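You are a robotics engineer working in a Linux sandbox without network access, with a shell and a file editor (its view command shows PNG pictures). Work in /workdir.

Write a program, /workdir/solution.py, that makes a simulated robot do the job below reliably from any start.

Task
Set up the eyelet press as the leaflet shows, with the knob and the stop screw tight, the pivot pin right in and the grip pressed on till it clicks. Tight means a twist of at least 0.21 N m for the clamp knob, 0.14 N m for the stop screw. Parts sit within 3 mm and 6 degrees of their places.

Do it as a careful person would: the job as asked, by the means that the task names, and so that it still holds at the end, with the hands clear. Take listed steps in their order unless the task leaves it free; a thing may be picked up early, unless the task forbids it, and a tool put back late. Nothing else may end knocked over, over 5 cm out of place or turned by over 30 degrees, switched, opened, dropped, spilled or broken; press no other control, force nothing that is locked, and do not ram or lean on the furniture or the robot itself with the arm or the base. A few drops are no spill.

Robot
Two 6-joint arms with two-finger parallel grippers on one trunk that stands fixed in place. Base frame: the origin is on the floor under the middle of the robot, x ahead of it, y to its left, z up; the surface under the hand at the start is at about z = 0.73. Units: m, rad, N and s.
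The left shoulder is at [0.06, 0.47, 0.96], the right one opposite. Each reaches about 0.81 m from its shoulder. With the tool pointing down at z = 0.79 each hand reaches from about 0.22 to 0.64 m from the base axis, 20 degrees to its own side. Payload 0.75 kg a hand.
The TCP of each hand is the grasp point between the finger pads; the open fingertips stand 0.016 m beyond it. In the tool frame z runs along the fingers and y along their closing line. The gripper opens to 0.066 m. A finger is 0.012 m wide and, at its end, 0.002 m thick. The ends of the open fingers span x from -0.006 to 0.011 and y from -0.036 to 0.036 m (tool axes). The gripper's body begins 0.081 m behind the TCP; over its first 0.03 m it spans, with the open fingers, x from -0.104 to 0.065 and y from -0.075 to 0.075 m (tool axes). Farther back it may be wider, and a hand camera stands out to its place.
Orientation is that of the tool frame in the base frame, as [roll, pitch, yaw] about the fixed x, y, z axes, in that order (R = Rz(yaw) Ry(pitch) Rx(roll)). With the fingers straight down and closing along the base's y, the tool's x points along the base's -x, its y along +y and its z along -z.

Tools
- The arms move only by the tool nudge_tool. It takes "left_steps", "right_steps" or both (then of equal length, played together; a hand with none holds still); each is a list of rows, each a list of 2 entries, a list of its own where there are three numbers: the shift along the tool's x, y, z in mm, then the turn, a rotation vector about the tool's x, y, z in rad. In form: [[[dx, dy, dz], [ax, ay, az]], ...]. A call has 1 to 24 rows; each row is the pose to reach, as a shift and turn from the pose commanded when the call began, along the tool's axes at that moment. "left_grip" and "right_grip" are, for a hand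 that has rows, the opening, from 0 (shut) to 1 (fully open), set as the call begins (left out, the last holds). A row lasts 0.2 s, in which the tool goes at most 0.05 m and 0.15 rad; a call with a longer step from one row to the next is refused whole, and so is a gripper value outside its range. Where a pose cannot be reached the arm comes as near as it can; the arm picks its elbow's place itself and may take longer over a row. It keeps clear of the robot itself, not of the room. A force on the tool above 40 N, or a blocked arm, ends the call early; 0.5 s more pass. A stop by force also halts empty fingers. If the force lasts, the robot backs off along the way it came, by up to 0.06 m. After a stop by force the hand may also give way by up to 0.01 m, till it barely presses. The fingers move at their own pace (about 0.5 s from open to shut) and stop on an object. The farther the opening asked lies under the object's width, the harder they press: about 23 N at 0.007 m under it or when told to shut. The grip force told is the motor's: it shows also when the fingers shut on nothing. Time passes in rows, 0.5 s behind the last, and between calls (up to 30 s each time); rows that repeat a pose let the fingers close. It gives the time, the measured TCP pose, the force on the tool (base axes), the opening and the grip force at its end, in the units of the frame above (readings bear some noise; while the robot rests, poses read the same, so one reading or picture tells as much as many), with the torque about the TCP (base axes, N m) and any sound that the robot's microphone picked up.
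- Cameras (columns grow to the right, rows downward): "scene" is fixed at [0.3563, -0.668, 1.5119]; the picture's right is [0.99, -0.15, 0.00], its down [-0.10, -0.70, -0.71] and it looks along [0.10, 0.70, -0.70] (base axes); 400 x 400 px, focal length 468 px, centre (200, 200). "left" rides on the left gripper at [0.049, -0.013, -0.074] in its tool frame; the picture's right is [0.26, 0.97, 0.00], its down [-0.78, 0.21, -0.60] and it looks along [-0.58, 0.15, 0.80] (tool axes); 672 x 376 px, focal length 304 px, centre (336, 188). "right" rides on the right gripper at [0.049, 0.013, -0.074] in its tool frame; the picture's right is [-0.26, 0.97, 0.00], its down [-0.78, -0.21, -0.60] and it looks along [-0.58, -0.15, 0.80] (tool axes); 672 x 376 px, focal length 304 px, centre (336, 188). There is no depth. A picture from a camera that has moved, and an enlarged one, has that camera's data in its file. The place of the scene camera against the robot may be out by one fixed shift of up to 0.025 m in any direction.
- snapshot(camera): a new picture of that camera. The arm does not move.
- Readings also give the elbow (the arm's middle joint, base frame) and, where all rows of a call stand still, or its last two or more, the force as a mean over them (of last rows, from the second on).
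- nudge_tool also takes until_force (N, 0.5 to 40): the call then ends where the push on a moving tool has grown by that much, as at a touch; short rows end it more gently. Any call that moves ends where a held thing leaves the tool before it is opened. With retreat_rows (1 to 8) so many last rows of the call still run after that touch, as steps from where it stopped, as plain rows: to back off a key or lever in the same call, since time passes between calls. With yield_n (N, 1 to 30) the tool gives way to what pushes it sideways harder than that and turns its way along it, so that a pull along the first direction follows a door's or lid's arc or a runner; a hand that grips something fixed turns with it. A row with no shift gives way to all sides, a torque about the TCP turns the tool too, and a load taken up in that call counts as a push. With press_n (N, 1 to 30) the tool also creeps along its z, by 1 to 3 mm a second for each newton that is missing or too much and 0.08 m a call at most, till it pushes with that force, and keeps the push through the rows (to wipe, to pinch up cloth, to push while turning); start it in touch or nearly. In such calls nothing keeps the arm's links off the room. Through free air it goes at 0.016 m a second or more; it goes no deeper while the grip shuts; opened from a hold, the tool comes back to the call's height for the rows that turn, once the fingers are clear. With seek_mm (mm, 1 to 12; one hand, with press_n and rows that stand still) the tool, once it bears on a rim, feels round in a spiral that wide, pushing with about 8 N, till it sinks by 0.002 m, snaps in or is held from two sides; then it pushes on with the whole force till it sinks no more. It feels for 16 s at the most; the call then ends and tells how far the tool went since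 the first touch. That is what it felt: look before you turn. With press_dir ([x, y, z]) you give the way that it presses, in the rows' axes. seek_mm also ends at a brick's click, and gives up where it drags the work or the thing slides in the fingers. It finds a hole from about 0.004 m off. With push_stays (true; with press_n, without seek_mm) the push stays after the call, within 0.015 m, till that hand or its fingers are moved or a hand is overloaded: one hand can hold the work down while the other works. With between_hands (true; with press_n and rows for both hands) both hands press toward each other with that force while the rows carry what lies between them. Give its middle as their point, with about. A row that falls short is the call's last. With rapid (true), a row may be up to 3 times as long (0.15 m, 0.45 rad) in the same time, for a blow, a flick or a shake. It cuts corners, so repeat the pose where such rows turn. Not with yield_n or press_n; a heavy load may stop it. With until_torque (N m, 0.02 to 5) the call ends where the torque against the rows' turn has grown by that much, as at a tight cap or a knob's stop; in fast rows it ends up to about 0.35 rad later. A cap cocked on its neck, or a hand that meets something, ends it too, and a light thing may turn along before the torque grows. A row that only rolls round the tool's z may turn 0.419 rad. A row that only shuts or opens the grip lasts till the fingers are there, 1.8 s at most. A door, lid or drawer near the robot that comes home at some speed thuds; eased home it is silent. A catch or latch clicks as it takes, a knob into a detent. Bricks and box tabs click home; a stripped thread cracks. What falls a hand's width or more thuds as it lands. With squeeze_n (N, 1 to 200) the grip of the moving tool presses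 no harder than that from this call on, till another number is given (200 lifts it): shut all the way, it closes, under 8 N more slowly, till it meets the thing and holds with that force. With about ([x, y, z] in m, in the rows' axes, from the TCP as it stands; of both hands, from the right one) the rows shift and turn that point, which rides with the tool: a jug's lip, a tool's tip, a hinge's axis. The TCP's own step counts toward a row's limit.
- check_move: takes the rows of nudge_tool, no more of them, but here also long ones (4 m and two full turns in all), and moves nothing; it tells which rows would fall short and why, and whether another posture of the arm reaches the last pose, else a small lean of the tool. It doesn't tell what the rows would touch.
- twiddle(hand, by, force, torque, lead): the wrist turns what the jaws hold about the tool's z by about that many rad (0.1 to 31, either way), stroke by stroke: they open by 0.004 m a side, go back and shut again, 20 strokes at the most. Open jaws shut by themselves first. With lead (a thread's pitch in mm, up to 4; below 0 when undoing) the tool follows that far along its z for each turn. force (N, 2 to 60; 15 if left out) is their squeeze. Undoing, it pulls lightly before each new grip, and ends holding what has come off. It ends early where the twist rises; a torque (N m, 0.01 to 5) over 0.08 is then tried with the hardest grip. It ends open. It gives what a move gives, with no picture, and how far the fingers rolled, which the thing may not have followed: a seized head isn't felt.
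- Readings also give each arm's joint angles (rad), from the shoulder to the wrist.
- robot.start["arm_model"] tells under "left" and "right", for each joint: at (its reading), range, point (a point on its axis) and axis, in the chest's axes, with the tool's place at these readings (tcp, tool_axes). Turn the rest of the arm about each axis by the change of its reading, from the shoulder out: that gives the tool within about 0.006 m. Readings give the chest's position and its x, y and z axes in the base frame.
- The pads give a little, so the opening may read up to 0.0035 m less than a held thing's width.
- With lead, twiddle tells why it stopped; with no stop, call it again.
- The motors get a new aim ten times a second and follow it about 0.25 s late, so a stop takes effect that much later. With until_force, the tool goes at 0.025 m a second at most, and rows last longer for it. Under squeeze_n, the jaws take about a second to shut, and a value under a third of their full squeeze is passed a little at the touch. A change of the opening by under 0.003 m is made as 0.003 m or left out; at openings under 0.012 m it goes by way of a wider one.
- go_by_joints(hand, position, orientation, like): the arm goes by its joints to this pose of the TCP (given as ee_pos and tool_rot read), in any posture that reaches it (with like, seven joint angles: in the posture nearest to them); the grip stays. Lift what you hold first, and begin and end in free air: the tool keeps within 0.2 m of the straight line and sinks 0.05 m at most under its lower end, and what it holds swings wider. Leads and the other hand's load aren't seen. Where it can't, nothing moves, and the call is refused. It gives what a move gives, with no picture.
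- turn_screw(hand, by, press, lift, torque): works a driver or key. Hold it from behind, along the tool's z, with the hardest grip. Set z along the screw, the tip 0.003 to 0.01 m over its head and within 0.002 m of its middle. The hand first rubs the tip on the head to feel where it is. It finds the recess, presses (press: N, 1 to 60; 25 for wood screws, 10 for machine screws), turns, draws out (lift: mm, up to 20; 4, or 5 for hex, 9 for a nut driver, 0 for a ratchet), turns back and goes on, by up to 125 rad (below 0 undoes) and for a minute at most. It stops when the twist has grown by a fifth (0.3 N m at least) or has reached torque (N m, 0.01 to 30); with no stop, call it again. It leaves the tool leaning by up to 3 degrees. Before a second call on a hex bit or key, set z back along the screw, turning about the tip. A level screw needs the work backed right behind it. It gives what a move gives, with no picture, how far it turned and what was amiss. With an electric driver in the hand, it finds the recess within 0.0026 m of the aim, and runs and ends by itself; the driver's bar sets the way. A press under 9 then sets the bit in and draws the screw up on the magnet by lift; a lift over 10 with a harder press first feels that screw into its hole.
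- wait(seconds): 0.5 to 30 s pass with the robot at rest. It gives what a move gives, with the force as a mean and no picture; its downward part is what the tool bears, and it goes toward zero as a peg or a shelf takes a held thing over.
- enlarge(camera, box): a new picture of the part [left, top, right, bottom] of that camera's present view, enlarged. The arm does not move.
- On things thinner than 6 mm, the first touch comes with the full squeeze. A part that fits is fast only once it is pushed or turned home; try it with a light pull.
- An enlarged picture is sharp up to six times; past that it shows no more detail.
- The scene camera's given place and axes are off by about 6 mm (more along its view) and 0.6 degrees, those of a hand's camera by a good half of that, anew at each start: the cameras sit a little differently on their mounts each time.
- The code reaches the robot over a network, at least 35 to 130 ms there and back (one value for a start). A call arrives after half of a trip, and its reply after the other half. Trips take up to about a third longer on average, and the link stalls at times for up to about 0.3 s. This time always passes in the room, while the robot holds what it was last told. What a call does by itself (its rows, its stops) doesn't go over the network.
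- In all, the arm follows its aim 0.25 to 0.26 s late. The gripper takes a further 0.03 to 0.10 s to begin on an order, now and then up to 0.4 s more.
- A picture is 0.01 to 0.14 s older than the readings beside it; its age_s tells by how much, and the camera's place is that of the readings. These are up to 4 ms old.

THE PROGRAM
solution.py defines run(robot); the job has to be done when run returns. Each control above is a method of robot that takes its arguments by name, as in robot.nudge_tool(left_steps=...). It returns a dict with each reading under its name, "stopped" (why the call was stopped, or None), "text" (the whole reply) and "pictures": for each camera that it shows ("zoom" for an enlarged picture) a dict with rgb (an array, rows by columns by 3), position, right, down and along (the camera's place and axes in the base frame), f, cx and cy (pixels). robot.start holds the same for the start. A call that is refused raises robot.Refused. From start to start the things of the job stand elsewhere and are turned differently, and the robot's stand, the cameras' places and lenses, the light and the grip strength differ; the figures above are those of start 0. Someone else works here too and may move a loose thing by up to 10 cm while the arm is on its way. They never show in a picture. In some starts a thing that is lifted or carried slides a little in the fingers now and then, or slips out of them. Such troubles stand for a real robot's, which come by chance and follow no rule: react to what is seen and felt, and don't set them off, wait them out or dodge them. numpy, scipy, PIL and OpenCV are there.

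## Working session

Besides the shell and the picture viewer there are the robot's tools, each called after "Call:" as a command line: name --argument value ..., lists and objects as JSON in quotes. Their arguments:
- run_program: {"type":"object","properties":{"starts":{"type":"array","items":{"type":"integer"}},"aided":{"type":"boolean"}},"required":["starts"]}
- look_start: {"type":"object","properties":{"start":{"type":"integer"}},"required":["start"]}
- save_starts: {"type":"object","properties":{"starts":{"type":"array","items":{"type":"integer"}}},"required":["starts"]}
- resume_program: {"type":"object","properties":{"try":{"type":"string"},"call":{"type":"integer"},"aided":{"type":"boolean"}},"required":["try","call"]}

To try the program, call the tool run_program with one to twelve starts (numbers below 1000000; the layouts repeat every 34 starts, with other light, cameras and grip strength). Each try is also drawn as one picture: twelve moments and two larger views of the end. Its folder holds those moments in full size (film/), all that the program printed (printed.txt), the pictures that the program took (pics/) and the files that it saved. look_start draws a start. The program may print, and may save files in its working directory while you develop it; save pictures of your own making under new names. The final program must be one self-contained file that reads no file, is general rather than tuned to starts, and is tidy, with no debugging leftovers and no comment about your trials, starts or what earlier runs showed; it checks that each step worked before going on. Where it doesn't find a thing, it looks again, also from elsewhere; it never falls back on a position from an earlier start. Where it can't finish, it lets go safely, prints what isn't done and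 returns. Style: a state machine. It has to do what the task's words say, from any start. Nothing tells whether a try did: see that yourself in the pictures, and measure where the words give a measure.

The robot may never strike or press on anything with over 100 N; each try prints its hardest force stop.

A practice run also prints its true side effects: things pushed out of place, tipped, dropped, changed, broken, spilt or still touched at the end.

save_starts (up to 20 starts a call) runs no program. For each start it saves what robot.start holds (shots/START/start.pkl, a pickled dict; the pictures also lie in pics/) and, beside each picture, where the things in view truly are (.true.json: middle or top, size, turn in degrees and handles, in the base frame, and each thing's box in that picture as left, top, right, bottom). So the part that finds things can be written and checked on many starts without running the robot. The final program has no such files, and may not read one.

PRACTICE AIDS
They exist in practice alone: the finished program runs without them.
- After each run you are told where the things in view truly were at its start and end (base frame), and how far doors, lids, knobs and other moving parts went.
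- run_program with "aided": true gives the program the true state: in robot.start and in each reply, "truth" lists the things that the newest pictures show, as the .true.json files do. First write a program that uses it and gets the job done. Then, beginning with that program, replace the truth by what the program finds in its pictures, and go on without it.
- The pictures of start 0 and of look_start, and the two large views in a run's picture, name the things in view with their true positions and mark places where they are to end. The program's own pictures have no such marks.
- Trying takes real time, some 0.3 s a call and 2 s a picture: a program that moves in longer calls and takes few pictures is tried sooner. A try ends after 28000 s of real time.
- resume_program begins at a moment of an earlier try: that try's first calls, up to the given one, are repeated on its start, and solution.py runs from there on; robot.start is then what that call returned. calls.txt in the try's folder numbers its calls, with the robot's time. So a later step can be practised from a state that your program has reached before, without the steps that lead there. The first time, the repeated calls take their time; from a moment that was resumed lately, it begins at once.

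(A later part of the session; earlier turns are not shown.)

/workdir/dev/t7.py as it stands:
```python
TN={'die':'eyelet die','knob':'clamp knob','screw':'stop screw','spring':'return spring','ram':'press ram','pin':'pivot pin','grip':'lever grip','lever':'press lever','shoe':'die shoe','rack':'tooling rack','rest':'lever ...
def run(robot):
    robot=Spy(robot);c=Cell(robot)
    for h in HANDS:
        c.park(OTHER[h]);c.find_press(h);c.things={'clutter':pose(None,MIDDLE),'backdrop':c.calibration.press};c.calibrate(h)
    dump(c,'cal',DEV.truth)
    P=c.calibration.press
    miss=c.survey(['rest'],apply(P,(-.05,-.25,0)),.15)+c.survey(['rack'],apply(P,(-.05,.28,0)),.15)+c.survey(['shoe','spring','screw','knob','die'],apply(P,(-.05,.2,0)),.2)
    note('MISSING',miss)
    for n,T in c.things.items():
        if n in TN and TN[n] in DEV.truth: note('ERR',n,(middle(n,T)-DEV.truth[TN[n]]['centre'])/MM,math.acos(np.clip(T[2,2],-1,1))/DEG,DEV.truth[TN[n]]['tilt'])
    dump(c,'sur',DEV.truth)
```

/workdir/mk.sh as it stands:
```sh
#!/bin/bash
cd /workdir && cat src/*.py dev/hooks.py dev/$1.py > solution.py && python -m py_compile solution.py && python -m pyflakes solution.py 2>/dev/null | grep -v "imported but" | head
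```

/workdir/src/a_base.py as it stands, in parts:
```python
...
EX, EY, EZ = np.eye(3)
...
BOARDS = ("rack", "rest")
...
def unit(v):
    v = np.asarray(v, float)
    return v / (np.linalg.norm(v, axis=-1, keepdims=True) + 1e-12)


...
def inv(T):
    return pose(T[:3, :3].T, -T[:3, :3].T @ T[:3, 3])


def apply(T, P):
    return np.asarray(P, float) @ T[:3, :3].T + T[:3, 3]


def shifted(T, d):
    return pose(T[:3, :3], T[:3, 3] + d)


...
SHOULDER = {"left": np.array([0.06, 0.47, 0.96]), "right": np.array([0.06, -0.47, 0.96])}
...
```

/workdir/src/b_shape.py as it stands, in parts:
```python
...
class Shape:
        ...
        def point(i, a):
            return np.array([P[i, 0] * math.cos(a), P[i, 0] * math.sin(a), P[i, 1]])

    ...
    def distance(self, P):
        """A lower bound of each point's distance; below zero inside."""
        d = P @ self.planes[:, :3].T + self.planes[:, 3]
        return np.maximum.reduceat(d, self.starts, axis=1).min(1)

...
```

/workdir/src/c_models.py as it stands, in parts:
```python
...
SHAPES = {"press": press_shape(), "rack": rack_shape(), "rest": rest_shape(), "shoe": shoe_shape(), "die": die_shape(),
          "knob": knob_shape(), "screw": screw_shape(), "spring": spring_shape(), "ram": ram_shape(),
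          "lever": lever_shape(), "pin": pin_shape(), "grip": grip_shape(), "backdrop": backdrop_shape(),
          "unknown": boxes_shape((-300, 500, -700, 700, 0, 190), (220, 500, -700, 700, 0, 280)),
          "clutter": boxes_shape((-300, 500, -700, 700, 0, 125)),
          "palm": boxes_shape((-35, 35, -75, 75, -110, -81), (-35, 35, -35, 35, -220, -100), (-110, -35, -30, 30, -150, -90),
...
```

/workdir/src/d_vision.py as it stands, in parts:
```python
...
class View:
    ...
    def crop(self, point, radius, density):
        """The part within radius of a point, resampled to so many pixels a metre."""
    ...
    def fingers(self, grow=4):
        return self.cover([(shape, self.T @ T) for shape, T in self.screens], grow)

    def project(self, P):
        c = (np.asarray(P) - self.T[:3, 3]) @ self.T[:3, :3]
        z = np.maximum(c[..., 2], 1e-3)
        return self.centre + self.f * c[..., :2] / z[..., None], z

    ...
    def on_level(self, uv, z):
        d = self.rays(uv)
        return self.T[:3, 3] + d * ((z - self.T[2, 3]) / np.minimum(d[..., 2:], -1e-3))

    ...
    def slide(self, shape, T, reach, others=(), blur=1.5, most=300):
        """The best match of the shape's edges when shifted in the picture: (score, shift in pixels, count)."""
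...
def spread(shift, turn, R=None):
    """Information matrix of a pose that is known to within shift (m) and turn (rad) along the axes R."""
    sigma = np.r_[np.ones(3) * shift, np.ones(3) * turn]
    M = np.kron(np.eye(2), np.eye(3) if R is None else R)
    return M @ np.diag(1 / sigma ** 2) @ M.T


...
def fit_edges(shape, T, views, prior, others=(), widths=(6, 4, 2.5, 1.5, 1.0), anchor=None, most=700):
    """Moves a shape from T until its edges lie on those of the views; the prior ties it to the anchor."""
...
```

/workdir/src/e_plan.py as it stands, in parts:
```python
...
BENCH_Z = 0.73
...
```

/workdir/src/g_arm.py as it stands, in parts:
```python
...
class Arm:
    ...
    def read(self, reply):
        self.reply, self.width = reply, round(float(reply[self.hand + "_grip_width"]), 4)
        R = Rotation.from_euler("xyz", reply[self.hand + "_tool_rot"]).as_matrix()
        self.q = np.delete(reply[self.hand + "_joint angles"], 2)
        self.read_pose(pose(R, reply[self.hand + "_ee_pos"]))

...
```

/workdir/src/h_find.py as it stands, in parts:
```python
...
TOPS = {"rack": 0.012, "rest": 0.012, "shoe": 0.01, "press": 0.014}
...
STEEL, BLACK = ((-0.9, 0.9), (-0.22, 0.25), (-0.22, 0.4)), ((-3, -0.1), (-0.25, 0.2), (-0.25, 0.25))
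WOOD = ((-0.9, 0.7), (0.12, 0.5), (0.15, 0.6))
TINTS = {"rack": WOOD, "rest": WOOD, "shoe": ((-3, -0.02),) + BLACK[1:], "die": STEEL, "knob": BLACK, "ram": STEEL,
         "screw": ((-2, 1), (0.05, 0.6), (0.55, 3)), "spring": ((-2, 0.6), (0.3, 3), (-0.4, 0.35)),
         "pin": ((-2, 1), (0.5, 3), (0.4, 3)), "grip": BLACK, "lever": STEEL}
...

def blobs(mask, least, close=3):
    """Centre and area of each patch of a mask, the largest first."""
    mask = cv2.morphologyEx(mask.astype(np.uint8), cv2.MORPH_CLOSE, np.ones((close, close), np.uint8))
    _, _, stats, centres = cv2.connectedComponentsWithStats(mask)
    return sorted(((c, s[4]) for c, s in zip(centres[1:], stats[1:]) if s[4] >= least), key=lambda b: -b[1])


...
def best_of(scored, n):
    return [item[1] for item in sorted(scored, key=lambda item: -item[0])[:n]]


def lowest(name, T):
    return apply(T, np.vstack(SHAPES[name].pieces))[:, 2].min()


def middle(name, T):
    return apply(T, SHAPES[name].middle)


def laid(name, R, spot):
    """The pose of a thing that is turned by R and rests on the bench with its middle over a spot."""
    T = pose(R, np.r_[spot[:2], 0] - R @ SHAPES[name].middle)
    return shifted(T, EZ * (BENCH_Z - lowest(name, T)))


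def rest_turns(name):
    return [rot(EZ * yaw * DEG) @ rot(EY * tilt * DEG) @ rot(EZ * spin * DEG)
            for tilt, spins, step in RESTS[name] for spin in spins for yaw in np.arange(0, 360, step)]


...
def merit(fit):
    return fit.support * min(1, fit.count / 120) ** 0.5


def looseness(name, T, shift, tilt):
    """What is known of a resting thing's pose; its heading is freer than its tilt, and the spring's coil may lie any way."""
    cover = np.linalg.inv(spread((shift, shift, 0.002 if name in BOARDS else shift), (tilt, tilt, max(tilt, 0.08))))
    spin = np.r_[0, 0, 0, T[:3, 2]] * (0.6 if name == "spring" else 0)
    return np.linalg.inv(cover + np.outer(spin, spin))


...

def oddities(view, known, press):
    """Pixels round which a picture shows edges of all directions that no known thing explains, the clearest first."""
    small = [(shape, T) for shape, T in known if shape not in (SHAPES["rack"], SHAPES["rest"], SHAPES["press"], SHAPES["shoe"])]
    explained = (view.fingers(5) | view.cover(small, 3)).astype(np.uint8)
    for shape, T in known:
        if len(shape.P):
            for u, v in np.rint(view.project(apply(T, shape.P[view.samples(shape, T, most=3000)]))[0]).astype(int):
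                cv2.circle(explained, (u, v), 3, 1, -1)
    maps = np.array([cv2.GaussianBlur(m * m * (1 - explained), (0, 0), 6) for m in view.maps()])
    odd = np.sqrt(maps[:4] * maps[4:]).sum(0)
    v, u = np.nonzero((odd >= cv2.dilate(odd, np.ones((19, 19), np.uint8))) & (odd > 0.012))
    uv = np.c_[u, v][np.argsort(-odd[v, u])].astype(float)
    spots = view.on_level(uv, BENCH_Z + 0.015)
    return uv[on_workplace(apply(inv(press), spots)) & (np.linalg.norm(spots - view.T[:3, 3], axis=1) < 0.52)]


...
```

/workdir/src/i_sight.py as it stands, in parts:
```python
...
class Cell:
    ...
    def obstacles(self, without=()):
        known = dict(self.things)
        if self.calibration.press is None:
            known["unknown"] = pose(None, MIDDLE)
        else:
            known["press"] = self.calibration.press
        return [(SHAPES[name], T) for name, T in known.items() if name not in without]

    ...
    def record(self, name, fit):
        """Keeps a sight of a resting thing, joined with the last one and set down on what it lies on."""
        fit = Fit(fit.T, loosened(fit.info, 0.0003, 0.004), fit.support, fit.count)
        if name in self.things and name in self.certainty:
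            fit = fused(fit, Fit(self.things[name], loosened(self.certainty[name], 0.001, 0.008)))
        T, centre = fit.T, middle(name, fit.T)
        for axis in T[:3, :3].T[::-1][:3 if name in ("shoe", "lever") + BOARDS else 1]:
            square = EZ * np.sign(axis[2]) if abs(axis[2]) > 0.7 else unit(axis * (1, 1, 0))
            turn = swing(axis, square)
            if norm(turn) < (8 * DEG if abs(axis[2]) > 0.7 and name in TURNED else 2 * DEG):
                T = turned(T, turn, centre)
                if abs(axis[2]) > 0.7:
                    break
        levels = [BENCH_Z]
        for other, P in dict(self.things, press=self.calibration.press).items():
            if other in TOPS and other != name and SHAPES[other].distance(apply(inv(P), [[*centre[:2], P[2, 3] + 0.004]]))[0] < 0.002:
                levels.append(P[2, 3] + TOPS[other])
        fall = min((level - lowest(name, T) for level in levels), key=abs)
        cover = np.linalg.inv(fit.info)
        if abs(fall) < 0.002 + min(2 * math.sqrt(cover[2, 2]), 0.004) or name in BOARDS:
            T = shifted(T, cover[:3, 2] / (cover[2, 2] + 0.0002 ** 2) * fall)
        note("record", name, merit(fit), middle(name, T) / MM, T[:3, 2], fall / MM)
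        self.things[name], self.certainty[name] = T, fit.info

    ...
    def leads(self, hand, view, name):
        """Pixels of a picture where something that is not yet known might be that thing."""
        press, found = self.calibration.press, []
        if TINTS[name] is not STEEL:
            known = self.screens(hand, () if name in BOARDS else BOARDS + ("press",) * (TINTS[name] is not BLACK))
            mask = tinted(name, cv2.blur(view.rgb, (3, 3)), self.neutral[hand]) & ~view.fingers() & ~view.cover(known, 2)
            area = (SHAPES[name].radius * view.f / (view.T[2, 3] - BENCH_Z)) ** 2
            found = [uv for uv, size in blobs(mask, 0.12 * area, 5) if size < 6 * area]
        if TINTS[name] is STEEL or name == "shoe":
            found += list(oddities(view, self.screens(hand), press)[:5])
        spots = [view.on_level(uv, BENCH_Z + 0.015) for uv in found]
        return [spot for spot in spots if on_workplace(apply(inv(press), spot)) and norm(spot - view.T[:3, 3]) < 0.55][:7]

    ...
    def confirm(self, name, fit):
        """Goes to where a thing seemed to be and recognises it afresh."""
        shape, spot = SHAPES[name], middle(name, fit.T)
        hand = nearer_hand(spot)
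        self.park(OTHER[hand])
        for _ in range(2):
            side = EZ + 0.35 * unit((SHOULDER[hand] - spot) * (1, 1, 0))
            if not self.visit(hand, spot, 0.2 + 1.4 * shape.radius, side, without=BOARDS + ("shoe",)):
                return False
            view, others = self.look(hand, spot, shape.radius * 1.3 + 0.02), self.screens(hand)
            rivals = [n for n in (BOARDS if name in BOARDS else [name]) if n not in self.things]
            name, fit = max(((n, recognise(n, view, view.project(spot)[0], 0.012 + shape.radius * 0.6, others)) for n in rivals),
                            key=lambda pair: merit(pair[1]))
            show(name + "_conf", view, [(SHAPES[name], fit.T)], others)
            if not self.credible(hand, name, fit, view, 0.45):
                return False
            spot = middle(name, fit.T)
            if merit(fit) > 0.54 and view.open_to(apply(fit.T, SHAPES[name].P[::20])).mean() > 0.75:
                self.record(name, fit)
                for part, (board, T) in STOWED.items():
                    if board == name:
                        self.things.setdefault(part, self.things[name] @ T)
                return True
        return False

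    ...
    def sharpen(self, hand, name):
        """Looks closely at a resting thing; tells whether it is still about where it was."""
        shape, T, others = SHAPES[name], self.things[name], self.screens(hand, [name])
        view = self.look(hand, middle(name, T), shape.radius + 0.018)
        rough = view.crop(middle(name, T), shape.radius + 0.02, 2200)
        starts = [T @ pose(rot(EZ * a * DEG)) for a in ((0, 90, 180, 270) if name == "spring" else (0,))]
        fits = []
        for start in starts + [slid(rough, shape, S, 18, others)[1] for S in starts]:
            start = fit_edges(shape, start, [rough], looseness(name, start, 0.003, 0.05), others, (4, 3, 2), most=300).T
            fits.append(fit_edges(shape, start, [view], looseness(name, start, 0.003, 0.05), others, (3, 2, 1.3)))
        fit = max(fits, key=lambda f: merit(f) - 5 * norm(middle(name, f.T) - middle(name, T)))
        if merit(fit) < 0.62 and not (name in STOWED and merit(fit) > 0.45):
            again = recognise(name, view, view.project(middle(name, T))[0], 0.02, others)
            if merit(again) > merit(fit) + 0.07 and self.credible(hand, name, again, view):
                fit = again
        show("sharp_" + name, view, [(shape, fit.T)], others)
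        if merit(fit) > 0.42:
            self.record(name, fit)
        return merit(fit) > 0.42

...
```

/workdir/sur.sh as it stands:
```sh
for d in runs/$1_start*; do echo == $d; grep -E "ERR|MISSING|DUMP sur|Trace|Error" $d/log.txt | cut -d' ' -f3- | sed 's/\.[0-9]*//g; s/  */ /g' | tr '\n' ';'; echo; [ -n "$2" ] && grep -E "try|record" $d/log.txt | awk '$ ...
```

View /workdir/pics/m.png

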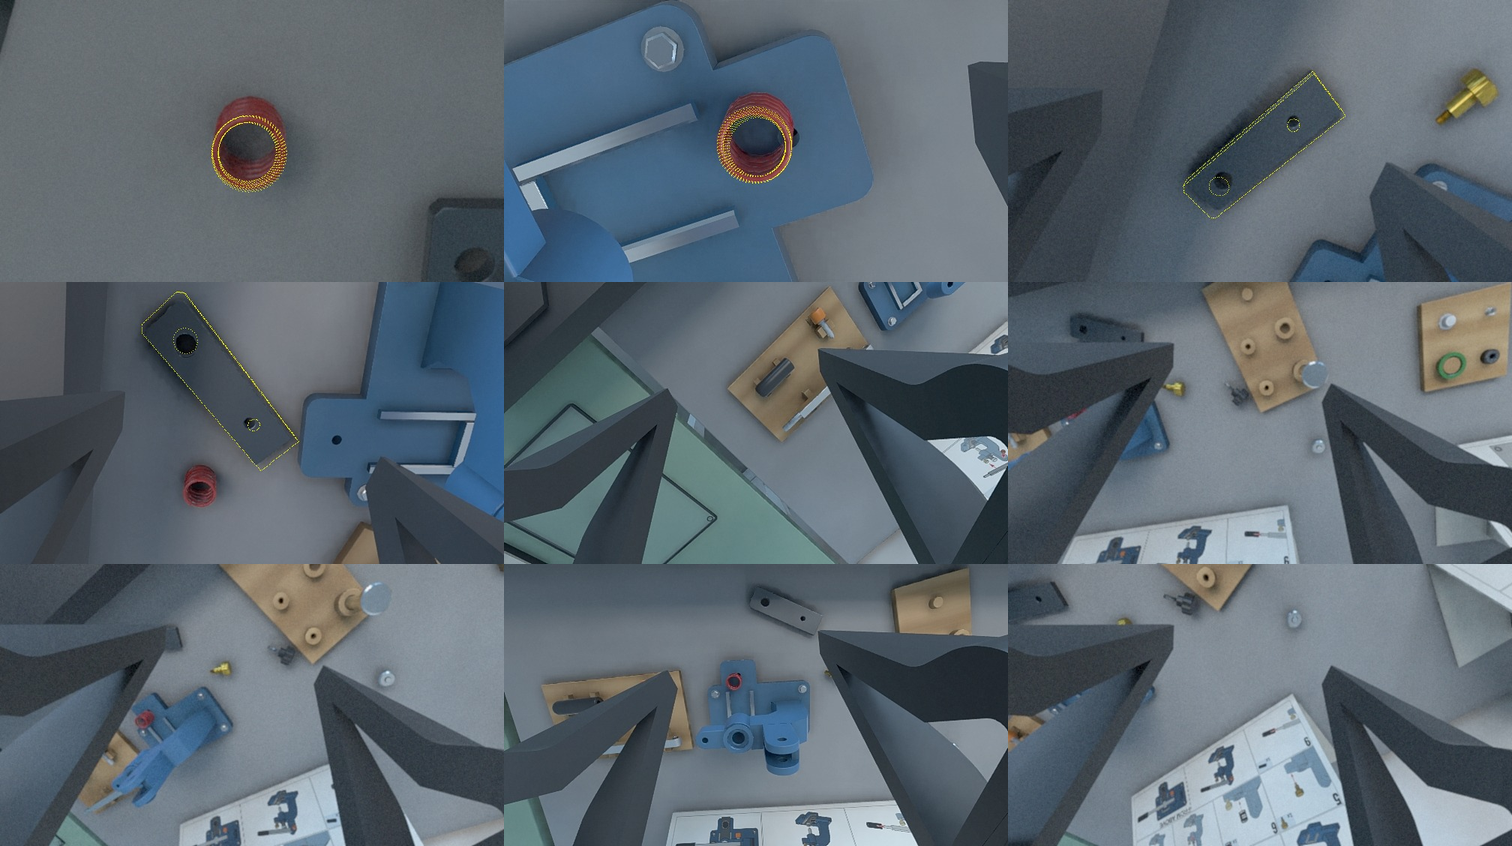

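```bash
cd /workdir && python - <<'E'
p='src/h_find.py';s=open(p).read()
a=s.index("def looseness(");b=s.index("def oddities(")
s=s[:a]+'''def looseness(name, T, shift, height, tilt):
    """What is known of a resting thing's pose; its heading is freer than its tilt, and the spring's coil may lie any way."""
    cover = np.linalg.inv(spread((shift, shift, height), (tilt, tilt, max(tilt, 0.12))))
    spin = np.r_[0, 0, 0, T[:3, 2]] * (0.6 if name == "spring" else 0)
    return np.linalg.inv(cover + np.outer(spin, spin))


def floor_under(point, others):
    """The height of the bench, or of the flat top that lies on it, under a point."""
    tops = {SHAPES[name]: top for name, top in TOPS.items()}
    return BENCH_Z + max([0] + [tops[shape] for shape, T in others
                                if shape in tops and shape.distance(apply(inv(T), [[*point[:2], BENCH_Z + 0.005]]))[0] < 0.001])


def recognise(name, view, uv, reach, others):
    """The best fit of a thing that rests, any way up, within reach (m) of where a pixel points."""
    shape, spot = SHAPES[name], view.on_level(uv, BENCH_Z + 0.015)
    rough = view.crop(spot, shape.radius + reach + 0.01, np.clip(42 / shape.radius, 600, 2200))
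    pixels = int(reach * rough.f / rough.project(spot)[1])
    guesses, fits = [], []
    for R in rest_turns(name):
        T = laid(name, R, spot)
        score, shift, _ = rough.slide(shape, T, pixels, [o for o in others if o[0] not in map(SHAPES.get, TOPS)], 1.6, 100)
        centre = middle(name, T)
        aim = rough.project(centre)[0] + shift
        height = centre[2] + floor_under(rough.on_level(aim, centre[2] + 0.008), others) - BENCH_Z
        guesses.append((score, shifted(T, rough.on_level(aim, height) - centre)))
    for G in best_of(guesses, 5):
        for height, tilt, favour in ((0.0005, 0.006, 1.15), (0.006, 0.002 / shape.radius, 1))[:1 if name in BOARDS else 2]:
            prior = looseness(name, G, 0.012, height, tilt)
            T = fit_edges(shape, G, [rough], prior, others, (4, 3, 2, 1.2), most=200).T
            fit = fit_edges(shape, T, [view], prior, others, (3, 2), G, 400)
            fit = fit_edges(shape, fit.T, [view], looseness(name, G, 0.004, 0.002, 0.0006 / shape.radius), others, (1.6, 1.3), most=400)
            fits.append((merit(fit) * fit.count ** 0.1 * favour, fit))
    return best_of(fits, 1)[0]


'''+s[b:]
s=s.replace('''def blobs(''','''def darker(view):
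    """Mask of the pixels that are darker than their surroundings."""
    grey = cv2.blur(view.rgb[..., 1], (3, 3))
    return grey < 0.84 * cv2.medianBlur(np.where(view.fingers(), np.uint8(np.median(grey[:150])), grey), 81)


def blobs(''')
s=s.replace('"shoe": ((-3, -0.02),) + BLACK[1:]','"shoe": ((-3, 0.2),) + BLACK[1:]')
open(p,'w').write(s)
p='src/i_sight.py';s=open(p).read()
s=s.replace('''            area = (SHAPES[name].radius''','''            mask &= darker(view) if name in ("knob", "grip", "shoe") else True
            area = (SHAPES[name].radius''')
s=s.replace('''BOARDS + ("press",) * (TINTS[name] is not BLACK))''','''BOARDS + ("press",))''')
s=s.replace('''if TINTS[name] is STEEL or name == "shoe":''','''if TINTS[name] is STEEL or name in ("shoe", "knob"):''')
s=s.replace("side = EZ + 0.35 * unit((SHOULDER[hand] - spot) * (1, 1, 0))","side = EZ + (0.3 if name in BOARDS else 0.7) * unit((SHOULDER[hand] - spot) * (1, 1, 0))")
a=s.index("        levels = [BENCH_Z]");b=s.index("        cover = np.linalg.inv(fit.info)")
s=s[:a]+'''        fall = floor_under(centre, self.obstacles([name])) - lowest(name, T)
'''+s[b:]
s=s.replace("looseness(name, start, 0.003, 0.05)","looseness(name, start, 0.003, 0.002, 0.03)")
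open(p,'w').write(s)
E
./mk.sh t7
```

```text
(no output)
```

Call:
run_program --starts '[0,9,17,2]' --aided true

```text
start 0: the program ran to its end; ended at 168 s after 88 calls; force stops 0; side effects: none; picture: runs/014_start0/film.png
truly, at the start (base frame, m): die shoe middle [0.449, 0.027, 0.735], turned 37.0 degrees; eyelet die middle [0.529, 0.167, 0.742], turned 111.0 degrees; return spring middle [0.346, 0.043, 0.743], turned 83.0 degrees; press ram middle [0.462, 0.241, 0.797], turned -72.0 degrees; press lever middle [0.574, -0.23, 0.762], turned -171.0 degrees; pivot pin middle [0.483, -0.241, 0.755], turned -46.0 degrees; clamp knob middle [0.541, 0.322, 0.744], turned 20.0 degrees; stop screw middle [0.427, 0.302, 0.741], turned 154.0 degrees; lever grip middle [0.558, -0.314, 0.759], turned -46.0 degrees; tooling rack middle [0.411, 0.196, 0.752], turned -72.0 degrees; lever rest middle [0.549, -0.261, 0.742], turned -46.0 degrees
truly, at the end (base frame, m): die shoe middle [0.449, 0.027, 0.735], turned 37.0 degrees; eyelet die middle [0.529, 0.167, 0.742], turned 111.0 degrees; return spring middle [0.346, 0.043, 0.743], turned 83.0 degrees; press ram middle [0.462, 0.241, 0.797], turned -72.0 degrees; press lever middle [0.574, -0.23, 0.762], turned -171.0 degrees; pivot pin middle [0.483, -0.241, 0.755], turned -46.0 degrees; clamp knob middle [0.541, 0.322, 0.744], turned 20.0 degrees; stop screw middle [0.427, 0.302, 0.741], turned 154.0 degrees; lever grip middle [0.558, -0.314, 0.759], turned -46.0 degrees; brake ring middle [0.425, 0.49, 0.751], turned -76.0 degrees; rewind button middle [0.369, 0.477, 0.747], turned -76.0 degrees; tooling rack middle [0.411, 0.196, 0.752], turned -72.0 degrees; small parts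 board middle [0.392, 0.508, 0.741], turned -76.0 degrees; spring drum middle [0.412, 0.542, 0.746], turned -76.0 degrees; eyelet press leaflet middle [0.777, 0.124, 0.863], turned -77.0 degrees; sewing tape leaflet middle [0.597, 0.734, 0.863], turned -76.0 degrees

start 9: the program ran to its end; ended at 211 s after 96 calls; force stops 0; side effects: none; picture: runs/014_start9/film.png
truly, at the start (base frame, m): die shoe middle [0.238, 0.01, 0.735], turned 156.0 degrees; eyelet die middle [0.466, 0.291, 0.742], turned -6.0 degrees; return spring middle [0.336, -0.07, 0.757], turned -78.0 degrees; press ram middle [0.345, 0.283, 0.797], turned -76.0 degrees; press lever middle [0.431, -0.247, 0.762], turned 149.0 degrees; pivot pin middle [0.353, -0.197, 0.755], turned -86.0 degrees; clamp knob middle [0.356, 0.179, 0.744], turned -144.0 degrees; stop screw middle [0.333, 0.086, 0.741], turned -108.0 degrees; lever grip middle [0.364, -0.301, 0.759], turned -86.0 degrees; lever rest middle [0.391, -0.254, 0.742], turned -86.0 degrees; tooling rack middle [0.291, 0.241, 0.752], turned -76.0 degrees
truly, at the end (base frame, m): die shoe middle [0.238, 0.01, 0.735], turned 156.0 degrees; eyelet die middle [0.466, 0.291, 0.742], turned -6.0 degrees; return spring middle [0.336, -0.07, 0.757], turned -78.0 degrees; press ram middle [0.345, 0.283, 0.797], turned -76.0 degrees; press lever middle [0.431, -0.247, 0.762], turned 149.0 degrees; pivot pin middle [0.353, -0.197, 0.755], turned -86.0 degrees; clamp knob middle [0.356, 0.179, 0.744], turned -144.0 degrees; stop screw middle [0.333, 0.086, 0.741], turned -108.0 degrees; lever grip middle [0.364, -0.301, 0.759], turned -86.0 degrees; tooling rack middle [0.291, 0.241, 0.752], turned -76.0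 degrees; rewind button middle [0.32, 0.481, 0.747], turned -89.0 degrees; brake ring middle [0.378, 0.483, 0.751], turned -89.0 degrees; small parts board middle [0.349, 0.507, 0.741], turned -89.0 degrees; spring drum middle [0.377, 0.536, 0.746], turned -89.0 degrees; board cover middle [0.357, -0.643, 0.743], turned 1.0 degrees

start 17: the program ran to its end; ended at 186 s after 89 calls; force stops 0; side effects: none; picture: runs/014_start17/film.png
truly, at the start (base frame, m): die shoe middle [0.242, 0.116, 0.735], turned 52.0 degrees; eyelet die middle [0.419, 0.479, 0.742], turned -79.0 degrees; return spring middle [0.24, 0.051, 0.743], turned -115.0 degrees; press ram middle [0.329, 0.451, 0.797], turned -72.0 degrees; press lever middle [0.452, -0.078, 0.762], turned 134.0 degrees; pivot pin middle [0.39, -0.009, 0.755], turned -101.0 degrees; clamp knob middle [0.426, 0.317, 0.744], turned 51.0 degrees; stop screw middle [0.291, 0.256, 0.741], turned 36.0 degrees; lever grip middle [0.374, -0.113, 0.759], turned -101.0 degrees; lever rest middle [0.411, -0.075, 0.742], turned -101.0 degrees; tooling rack middle [0.279, 0.405, 0.752], turned -72.0 degrees; eyelet press leaflet middle [0.663, 0.163, 0.863], turned -87.0 degrees
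truly, at the end (base frame, m): die shoe middle [0.242, 0.116, 0.735], turned 52.0 degrees; eyelet die middle [0.419, 0.479, 0.742], turned -79.0 degrees; return spring middle [0.24, 0.051, 0.743], turned -115.0 degrees; press ram middle [0.329, 0.451, 0.797], turned -72.0 degrees; press lever middle [0.452, -0.078, 0.762], turned 134.0 degrees; pivot pin middle [0.39, -0.009, 0.755], turned -101.0 degrees; clamp knob middle [0.426, 0.317, 0.744], turned 51.0 degrees; stop screw middle [0.291, 0.256, 0.741], turned 36.0 degrees; lever grip middle [0.374, -0.113, 0.759], turned -101.0 degrees; tooling rack middle [0.279, 0.405, 0.752], turned -72.0 degrees; brake ring middle [0.273, 0.649, 0.751], turned -78.0 degrees; rewind button middle [0.216, 0.637, 0.747], turned -78.0 degrees; small parts board middle [0.24, 0.668, 0.741], turned -78.0 degrees; spring drum middle [0.262, 0.701, 0.746], turned -78.0 degrees; eyelet press leaflet middle [0.663, 0.163, 0.863], turned -87.0 degrees; board cover middle [0.453, -0.463, 0.743], turned 12.0 degrees

start 2: the program ran to its end; ended at 247 s after 124 calls; force stops 0; side effects: none; picture: runs/014_start2/film.png
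truly, at the start (base frame, m): die shoe middle [0.395, 0.303, 0.735], turned 63.0 degrees; eyelet die middle [0.383, -0.019, 0.742], turned -58.0 degrees; return spring middle [0.363, 0.175, 0.743], turned -22.0 degrees; press ram middle [0.552, 0.246, 0.797], turned -79.0 degrees; press lever middle [0.532, -0.195, 0.762], turned 171.0 degrees; pivot pin middle [0.441, -0.177, 0.755], turned -64.0 degrees; clamp knob middle [0.624, 0.227, 0.744], turned 103.0 degrees; stop screw middle [0.509, 0.218, 0.753], turned -23.0 degrees; lever grip middle [0.49, -0.27, 0.759], turned -65.0 degrees; tooling rack middle [0.496, 0.207, 0.752], turned -79.0 degrees; lever rest middle [0.497, -0.216, 0.742], turned -64.0 degrees; rewind button middle [0.425, 0.488, 0.747], turned -79.0 degrees
truly, at the end (base frame, m): die shoe middle [0.395, 0.303, 0.735], turned 63.0 degrees; eyelet die middle [0.383, -0.019, 0.742], turned -58.0 degrees; return spring middle [0.363, 0.175, 0.743], turned -22.0 degrees; press ram middle [0.552, 0.246, 0.797], turned -79.0 degrees; press lever middle [0.532, -0.195, 0.762], turned 171.0 degrees; pivot pin middle [0.441, -0.177, 0.755], turned -64.0 degrees; clamp knob middle [0.624, 0.227, 0.744], turned 103.0 degrees; stop screw middle [0.509, 0.218, 0.753], turned -23.0 degrees; lever grip middle [0.49, -0.27, 0.759], turned -65.0 degrees; lever rest middle [0.497, -0.216, 0.742], turned -64.0 degrees; rewind button middle [0.425, 0.488, 0.747], turned -79.0 degrees; tooling rack middle [0.496, 0.207, 0.752], turned -79.0 degrees; spring drum middle [0.472, 0.552, 0.746], turned -79.0 degrees; small parts board middle [0.45, 0.519, 0.741], turned -79.0 degrees; brake ring middle [0.482, 0.5, 0.751], turned -79.0 degrees; lower tape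 shell middle [0.337, 0.775, 0.74], turned -99.0 degrees
```

```bash
cd /workdir && bash sur.sh 014 1
```

```text
== runs/014_start0
[];rest [-3 0 0] 0 0;lever [-1 -0 -0] 90 90;pin [-3 0 -0] 90 90;grip [-3 0 -0] 90 89;rack [-3 -0 -0] 0 0;ram [-3 -0 -0] 0 0;shoe [-4 -0 -0] 8e-07 0;die [-5 0 -0] 1e-06 0;spring [-4 -1 0] 1e-06 0;screw [-5 0 -0] 90 90;knob [-5 0 -0] 90 90;sur real 137 robot 118;
[44] rest 0.60/400/0.8; [46] rest 0.62/399/0.8; <<REC [51] rack 0.77/355/1.0; [53] rack 0.77/363/1.0; <<REC [55] shoe 0.69/180/1.0; [56] spring 0.57/400/0.8; [65] die 0.48/369/0.5; [67] die 0.68/321/1.0; [69] shoe 0.74/356/0.9; <<REC [71] die 0.69/326/1.0; <<REC [73] spring 0.60/400/0.9; <<REC [77] screw 0.78/292/0.9; [81] knob 0.56/350/1.0; [86] screw 0.64/333/0.9; <<REC [88] knob 0.58/346/0.9; <<REC 
== runs/014_start17
[];rest [2 2 0 ] 0 0;lever [ 1 0 -0] 90 90;pin [ 1 1 -0] 90 90;grip [ 1 1 -0] 90 89;rack [ 0 2 -0] 0 0;ram [1 1 0] 0 0;shoe [ 1 2 -0] 8e-07 0;die [ 0 1 -0 ] 0 0;screw [ 1 1 -0] 90 90;spring [1 1 0] 8e-07 0;knob [ 1 1 -0] 90 90;sur real 151 robot 131;
[45] rest 0.62/319/0.8; [47] rest 0.63/381/0.8; <<REC [51] rack 0.85/344/1.0; [53] rack 0.83/360/1.0; <<REC [55] shoe 0.83/171/1.0; [56] spring 0.57/400/0.7; [57] screw 0.75/323/0.8; [63] die 0.80/111/1.0; [65] shoe 0.67/395/1.0; <<REC [67] die 0.73/337/1.0; <<REC [69] screw 0.82/278/0.9; <<REC [71] spring 0.62/399/0.8; <<REC [86] knob 0.75/361/0.9; [89] knob 0.75/362/0.9; <<REC 
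== runs/014_start2
[];rest [-1 3 0] 0 0;lever [-1 2 0 ] 90 90;pin [-1 4 0 ] 90 90;grip [-2 4 0 ] 90 89;rack [-5 2 -0] 0 0;ram [-5 2 -0] 0 0;screw [-5 3 -0] 90 90;knob [-6 3 -0] 90 90;spring [-5 2 0] 0 0;shoe [-6 2 -0] 1e-06 0;die [-3 3 -0] 0 0;sur real 187 robot 162;
[47] rest 0.55/356/0.7; [49] rest 0.64/391/0.8; <<REC [53] rack 0.84/352/0.9; [55] rack 0.84/353/1.0; <<REC [57] shoe 0.40/87/0.6; [57] shoe 0.79/127/1.0; [58] spring 0.65/203/0.7; [59] screw 0.81/280/1.0; [61] knob 0.69/312/0.9; [62] die 0.51/321/0.7; [63] die 0.44/66/0.9; [66] screw 0.75/322/1.0; <<REC [70] knob 0.64/214/0.5; <<REC [72] spring 0.68/399/0.8; <<REC [77] shoe 0.41/157/1.0; [77] shoe 0.85/201/1.0; [81] die 0.41/379/0.3; [85] shoe 0.78/354/1.0; <<REC [93] die 0.41/126/0.6; [96] die 0.40/377/0.5; [98] die 0.40/380/0.5; [100] die 0.53/234/0.6; [107] die 0.52/250/0.4; [111] die 0.60/242/0.5; [119] die 0.76/341/1.0; [124] die 0.75/338/1.0; <<REC 
== runs/014_start9
[];rest [-2 -4 0] 0 0;lever [-2 -6 -0] 90 90;pin [-1 -3 -0] 90 90;grip [-2 -4 -0] 90 89;rack [ 2 -1 -0] 0 0;ram [ 3 -1 -0] 0 0;screw [ 0 -2 -0] 90 90;die [ 2 -3 -0] 0 0;spring [-0 -2 0] 2e-06 0;shoe [ 0 -1 -0] 0 0;knob [ 1 -2 -0 ] 90 90;sur real 165 robot 144;
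[44] rest 0.62/343/0.8; [46] rest 0.67/395/0.8; <<REC [50] rack 0.77/352/0.9; [52] rack 0.78/365/1.0; <<REC [54] shoe 0.50/159/1.0; [54] shoe 0.53/161/0.3; [54] shoe 0.45/51/1.0; [54] shoe 0.56/168/0.3; [55] spring 0.64/400/0.8; [56] screw 0.76/290/0.7; [62] knob 0.42/273/0.5; [62] die 0.45/325/0.4; [63] die 0.72/334/1.0; [65] screw 0.78/293/0.8; <<REC [67] die 0.68/338/1.0; <<REC [71] spring 0.64/399/0.8; <<REC [78] shoe 0.74/400/0.8; <<REC [87] knob 0.55/341/0.9; [96] knob 0.66/355/1.0; <<REC 
```

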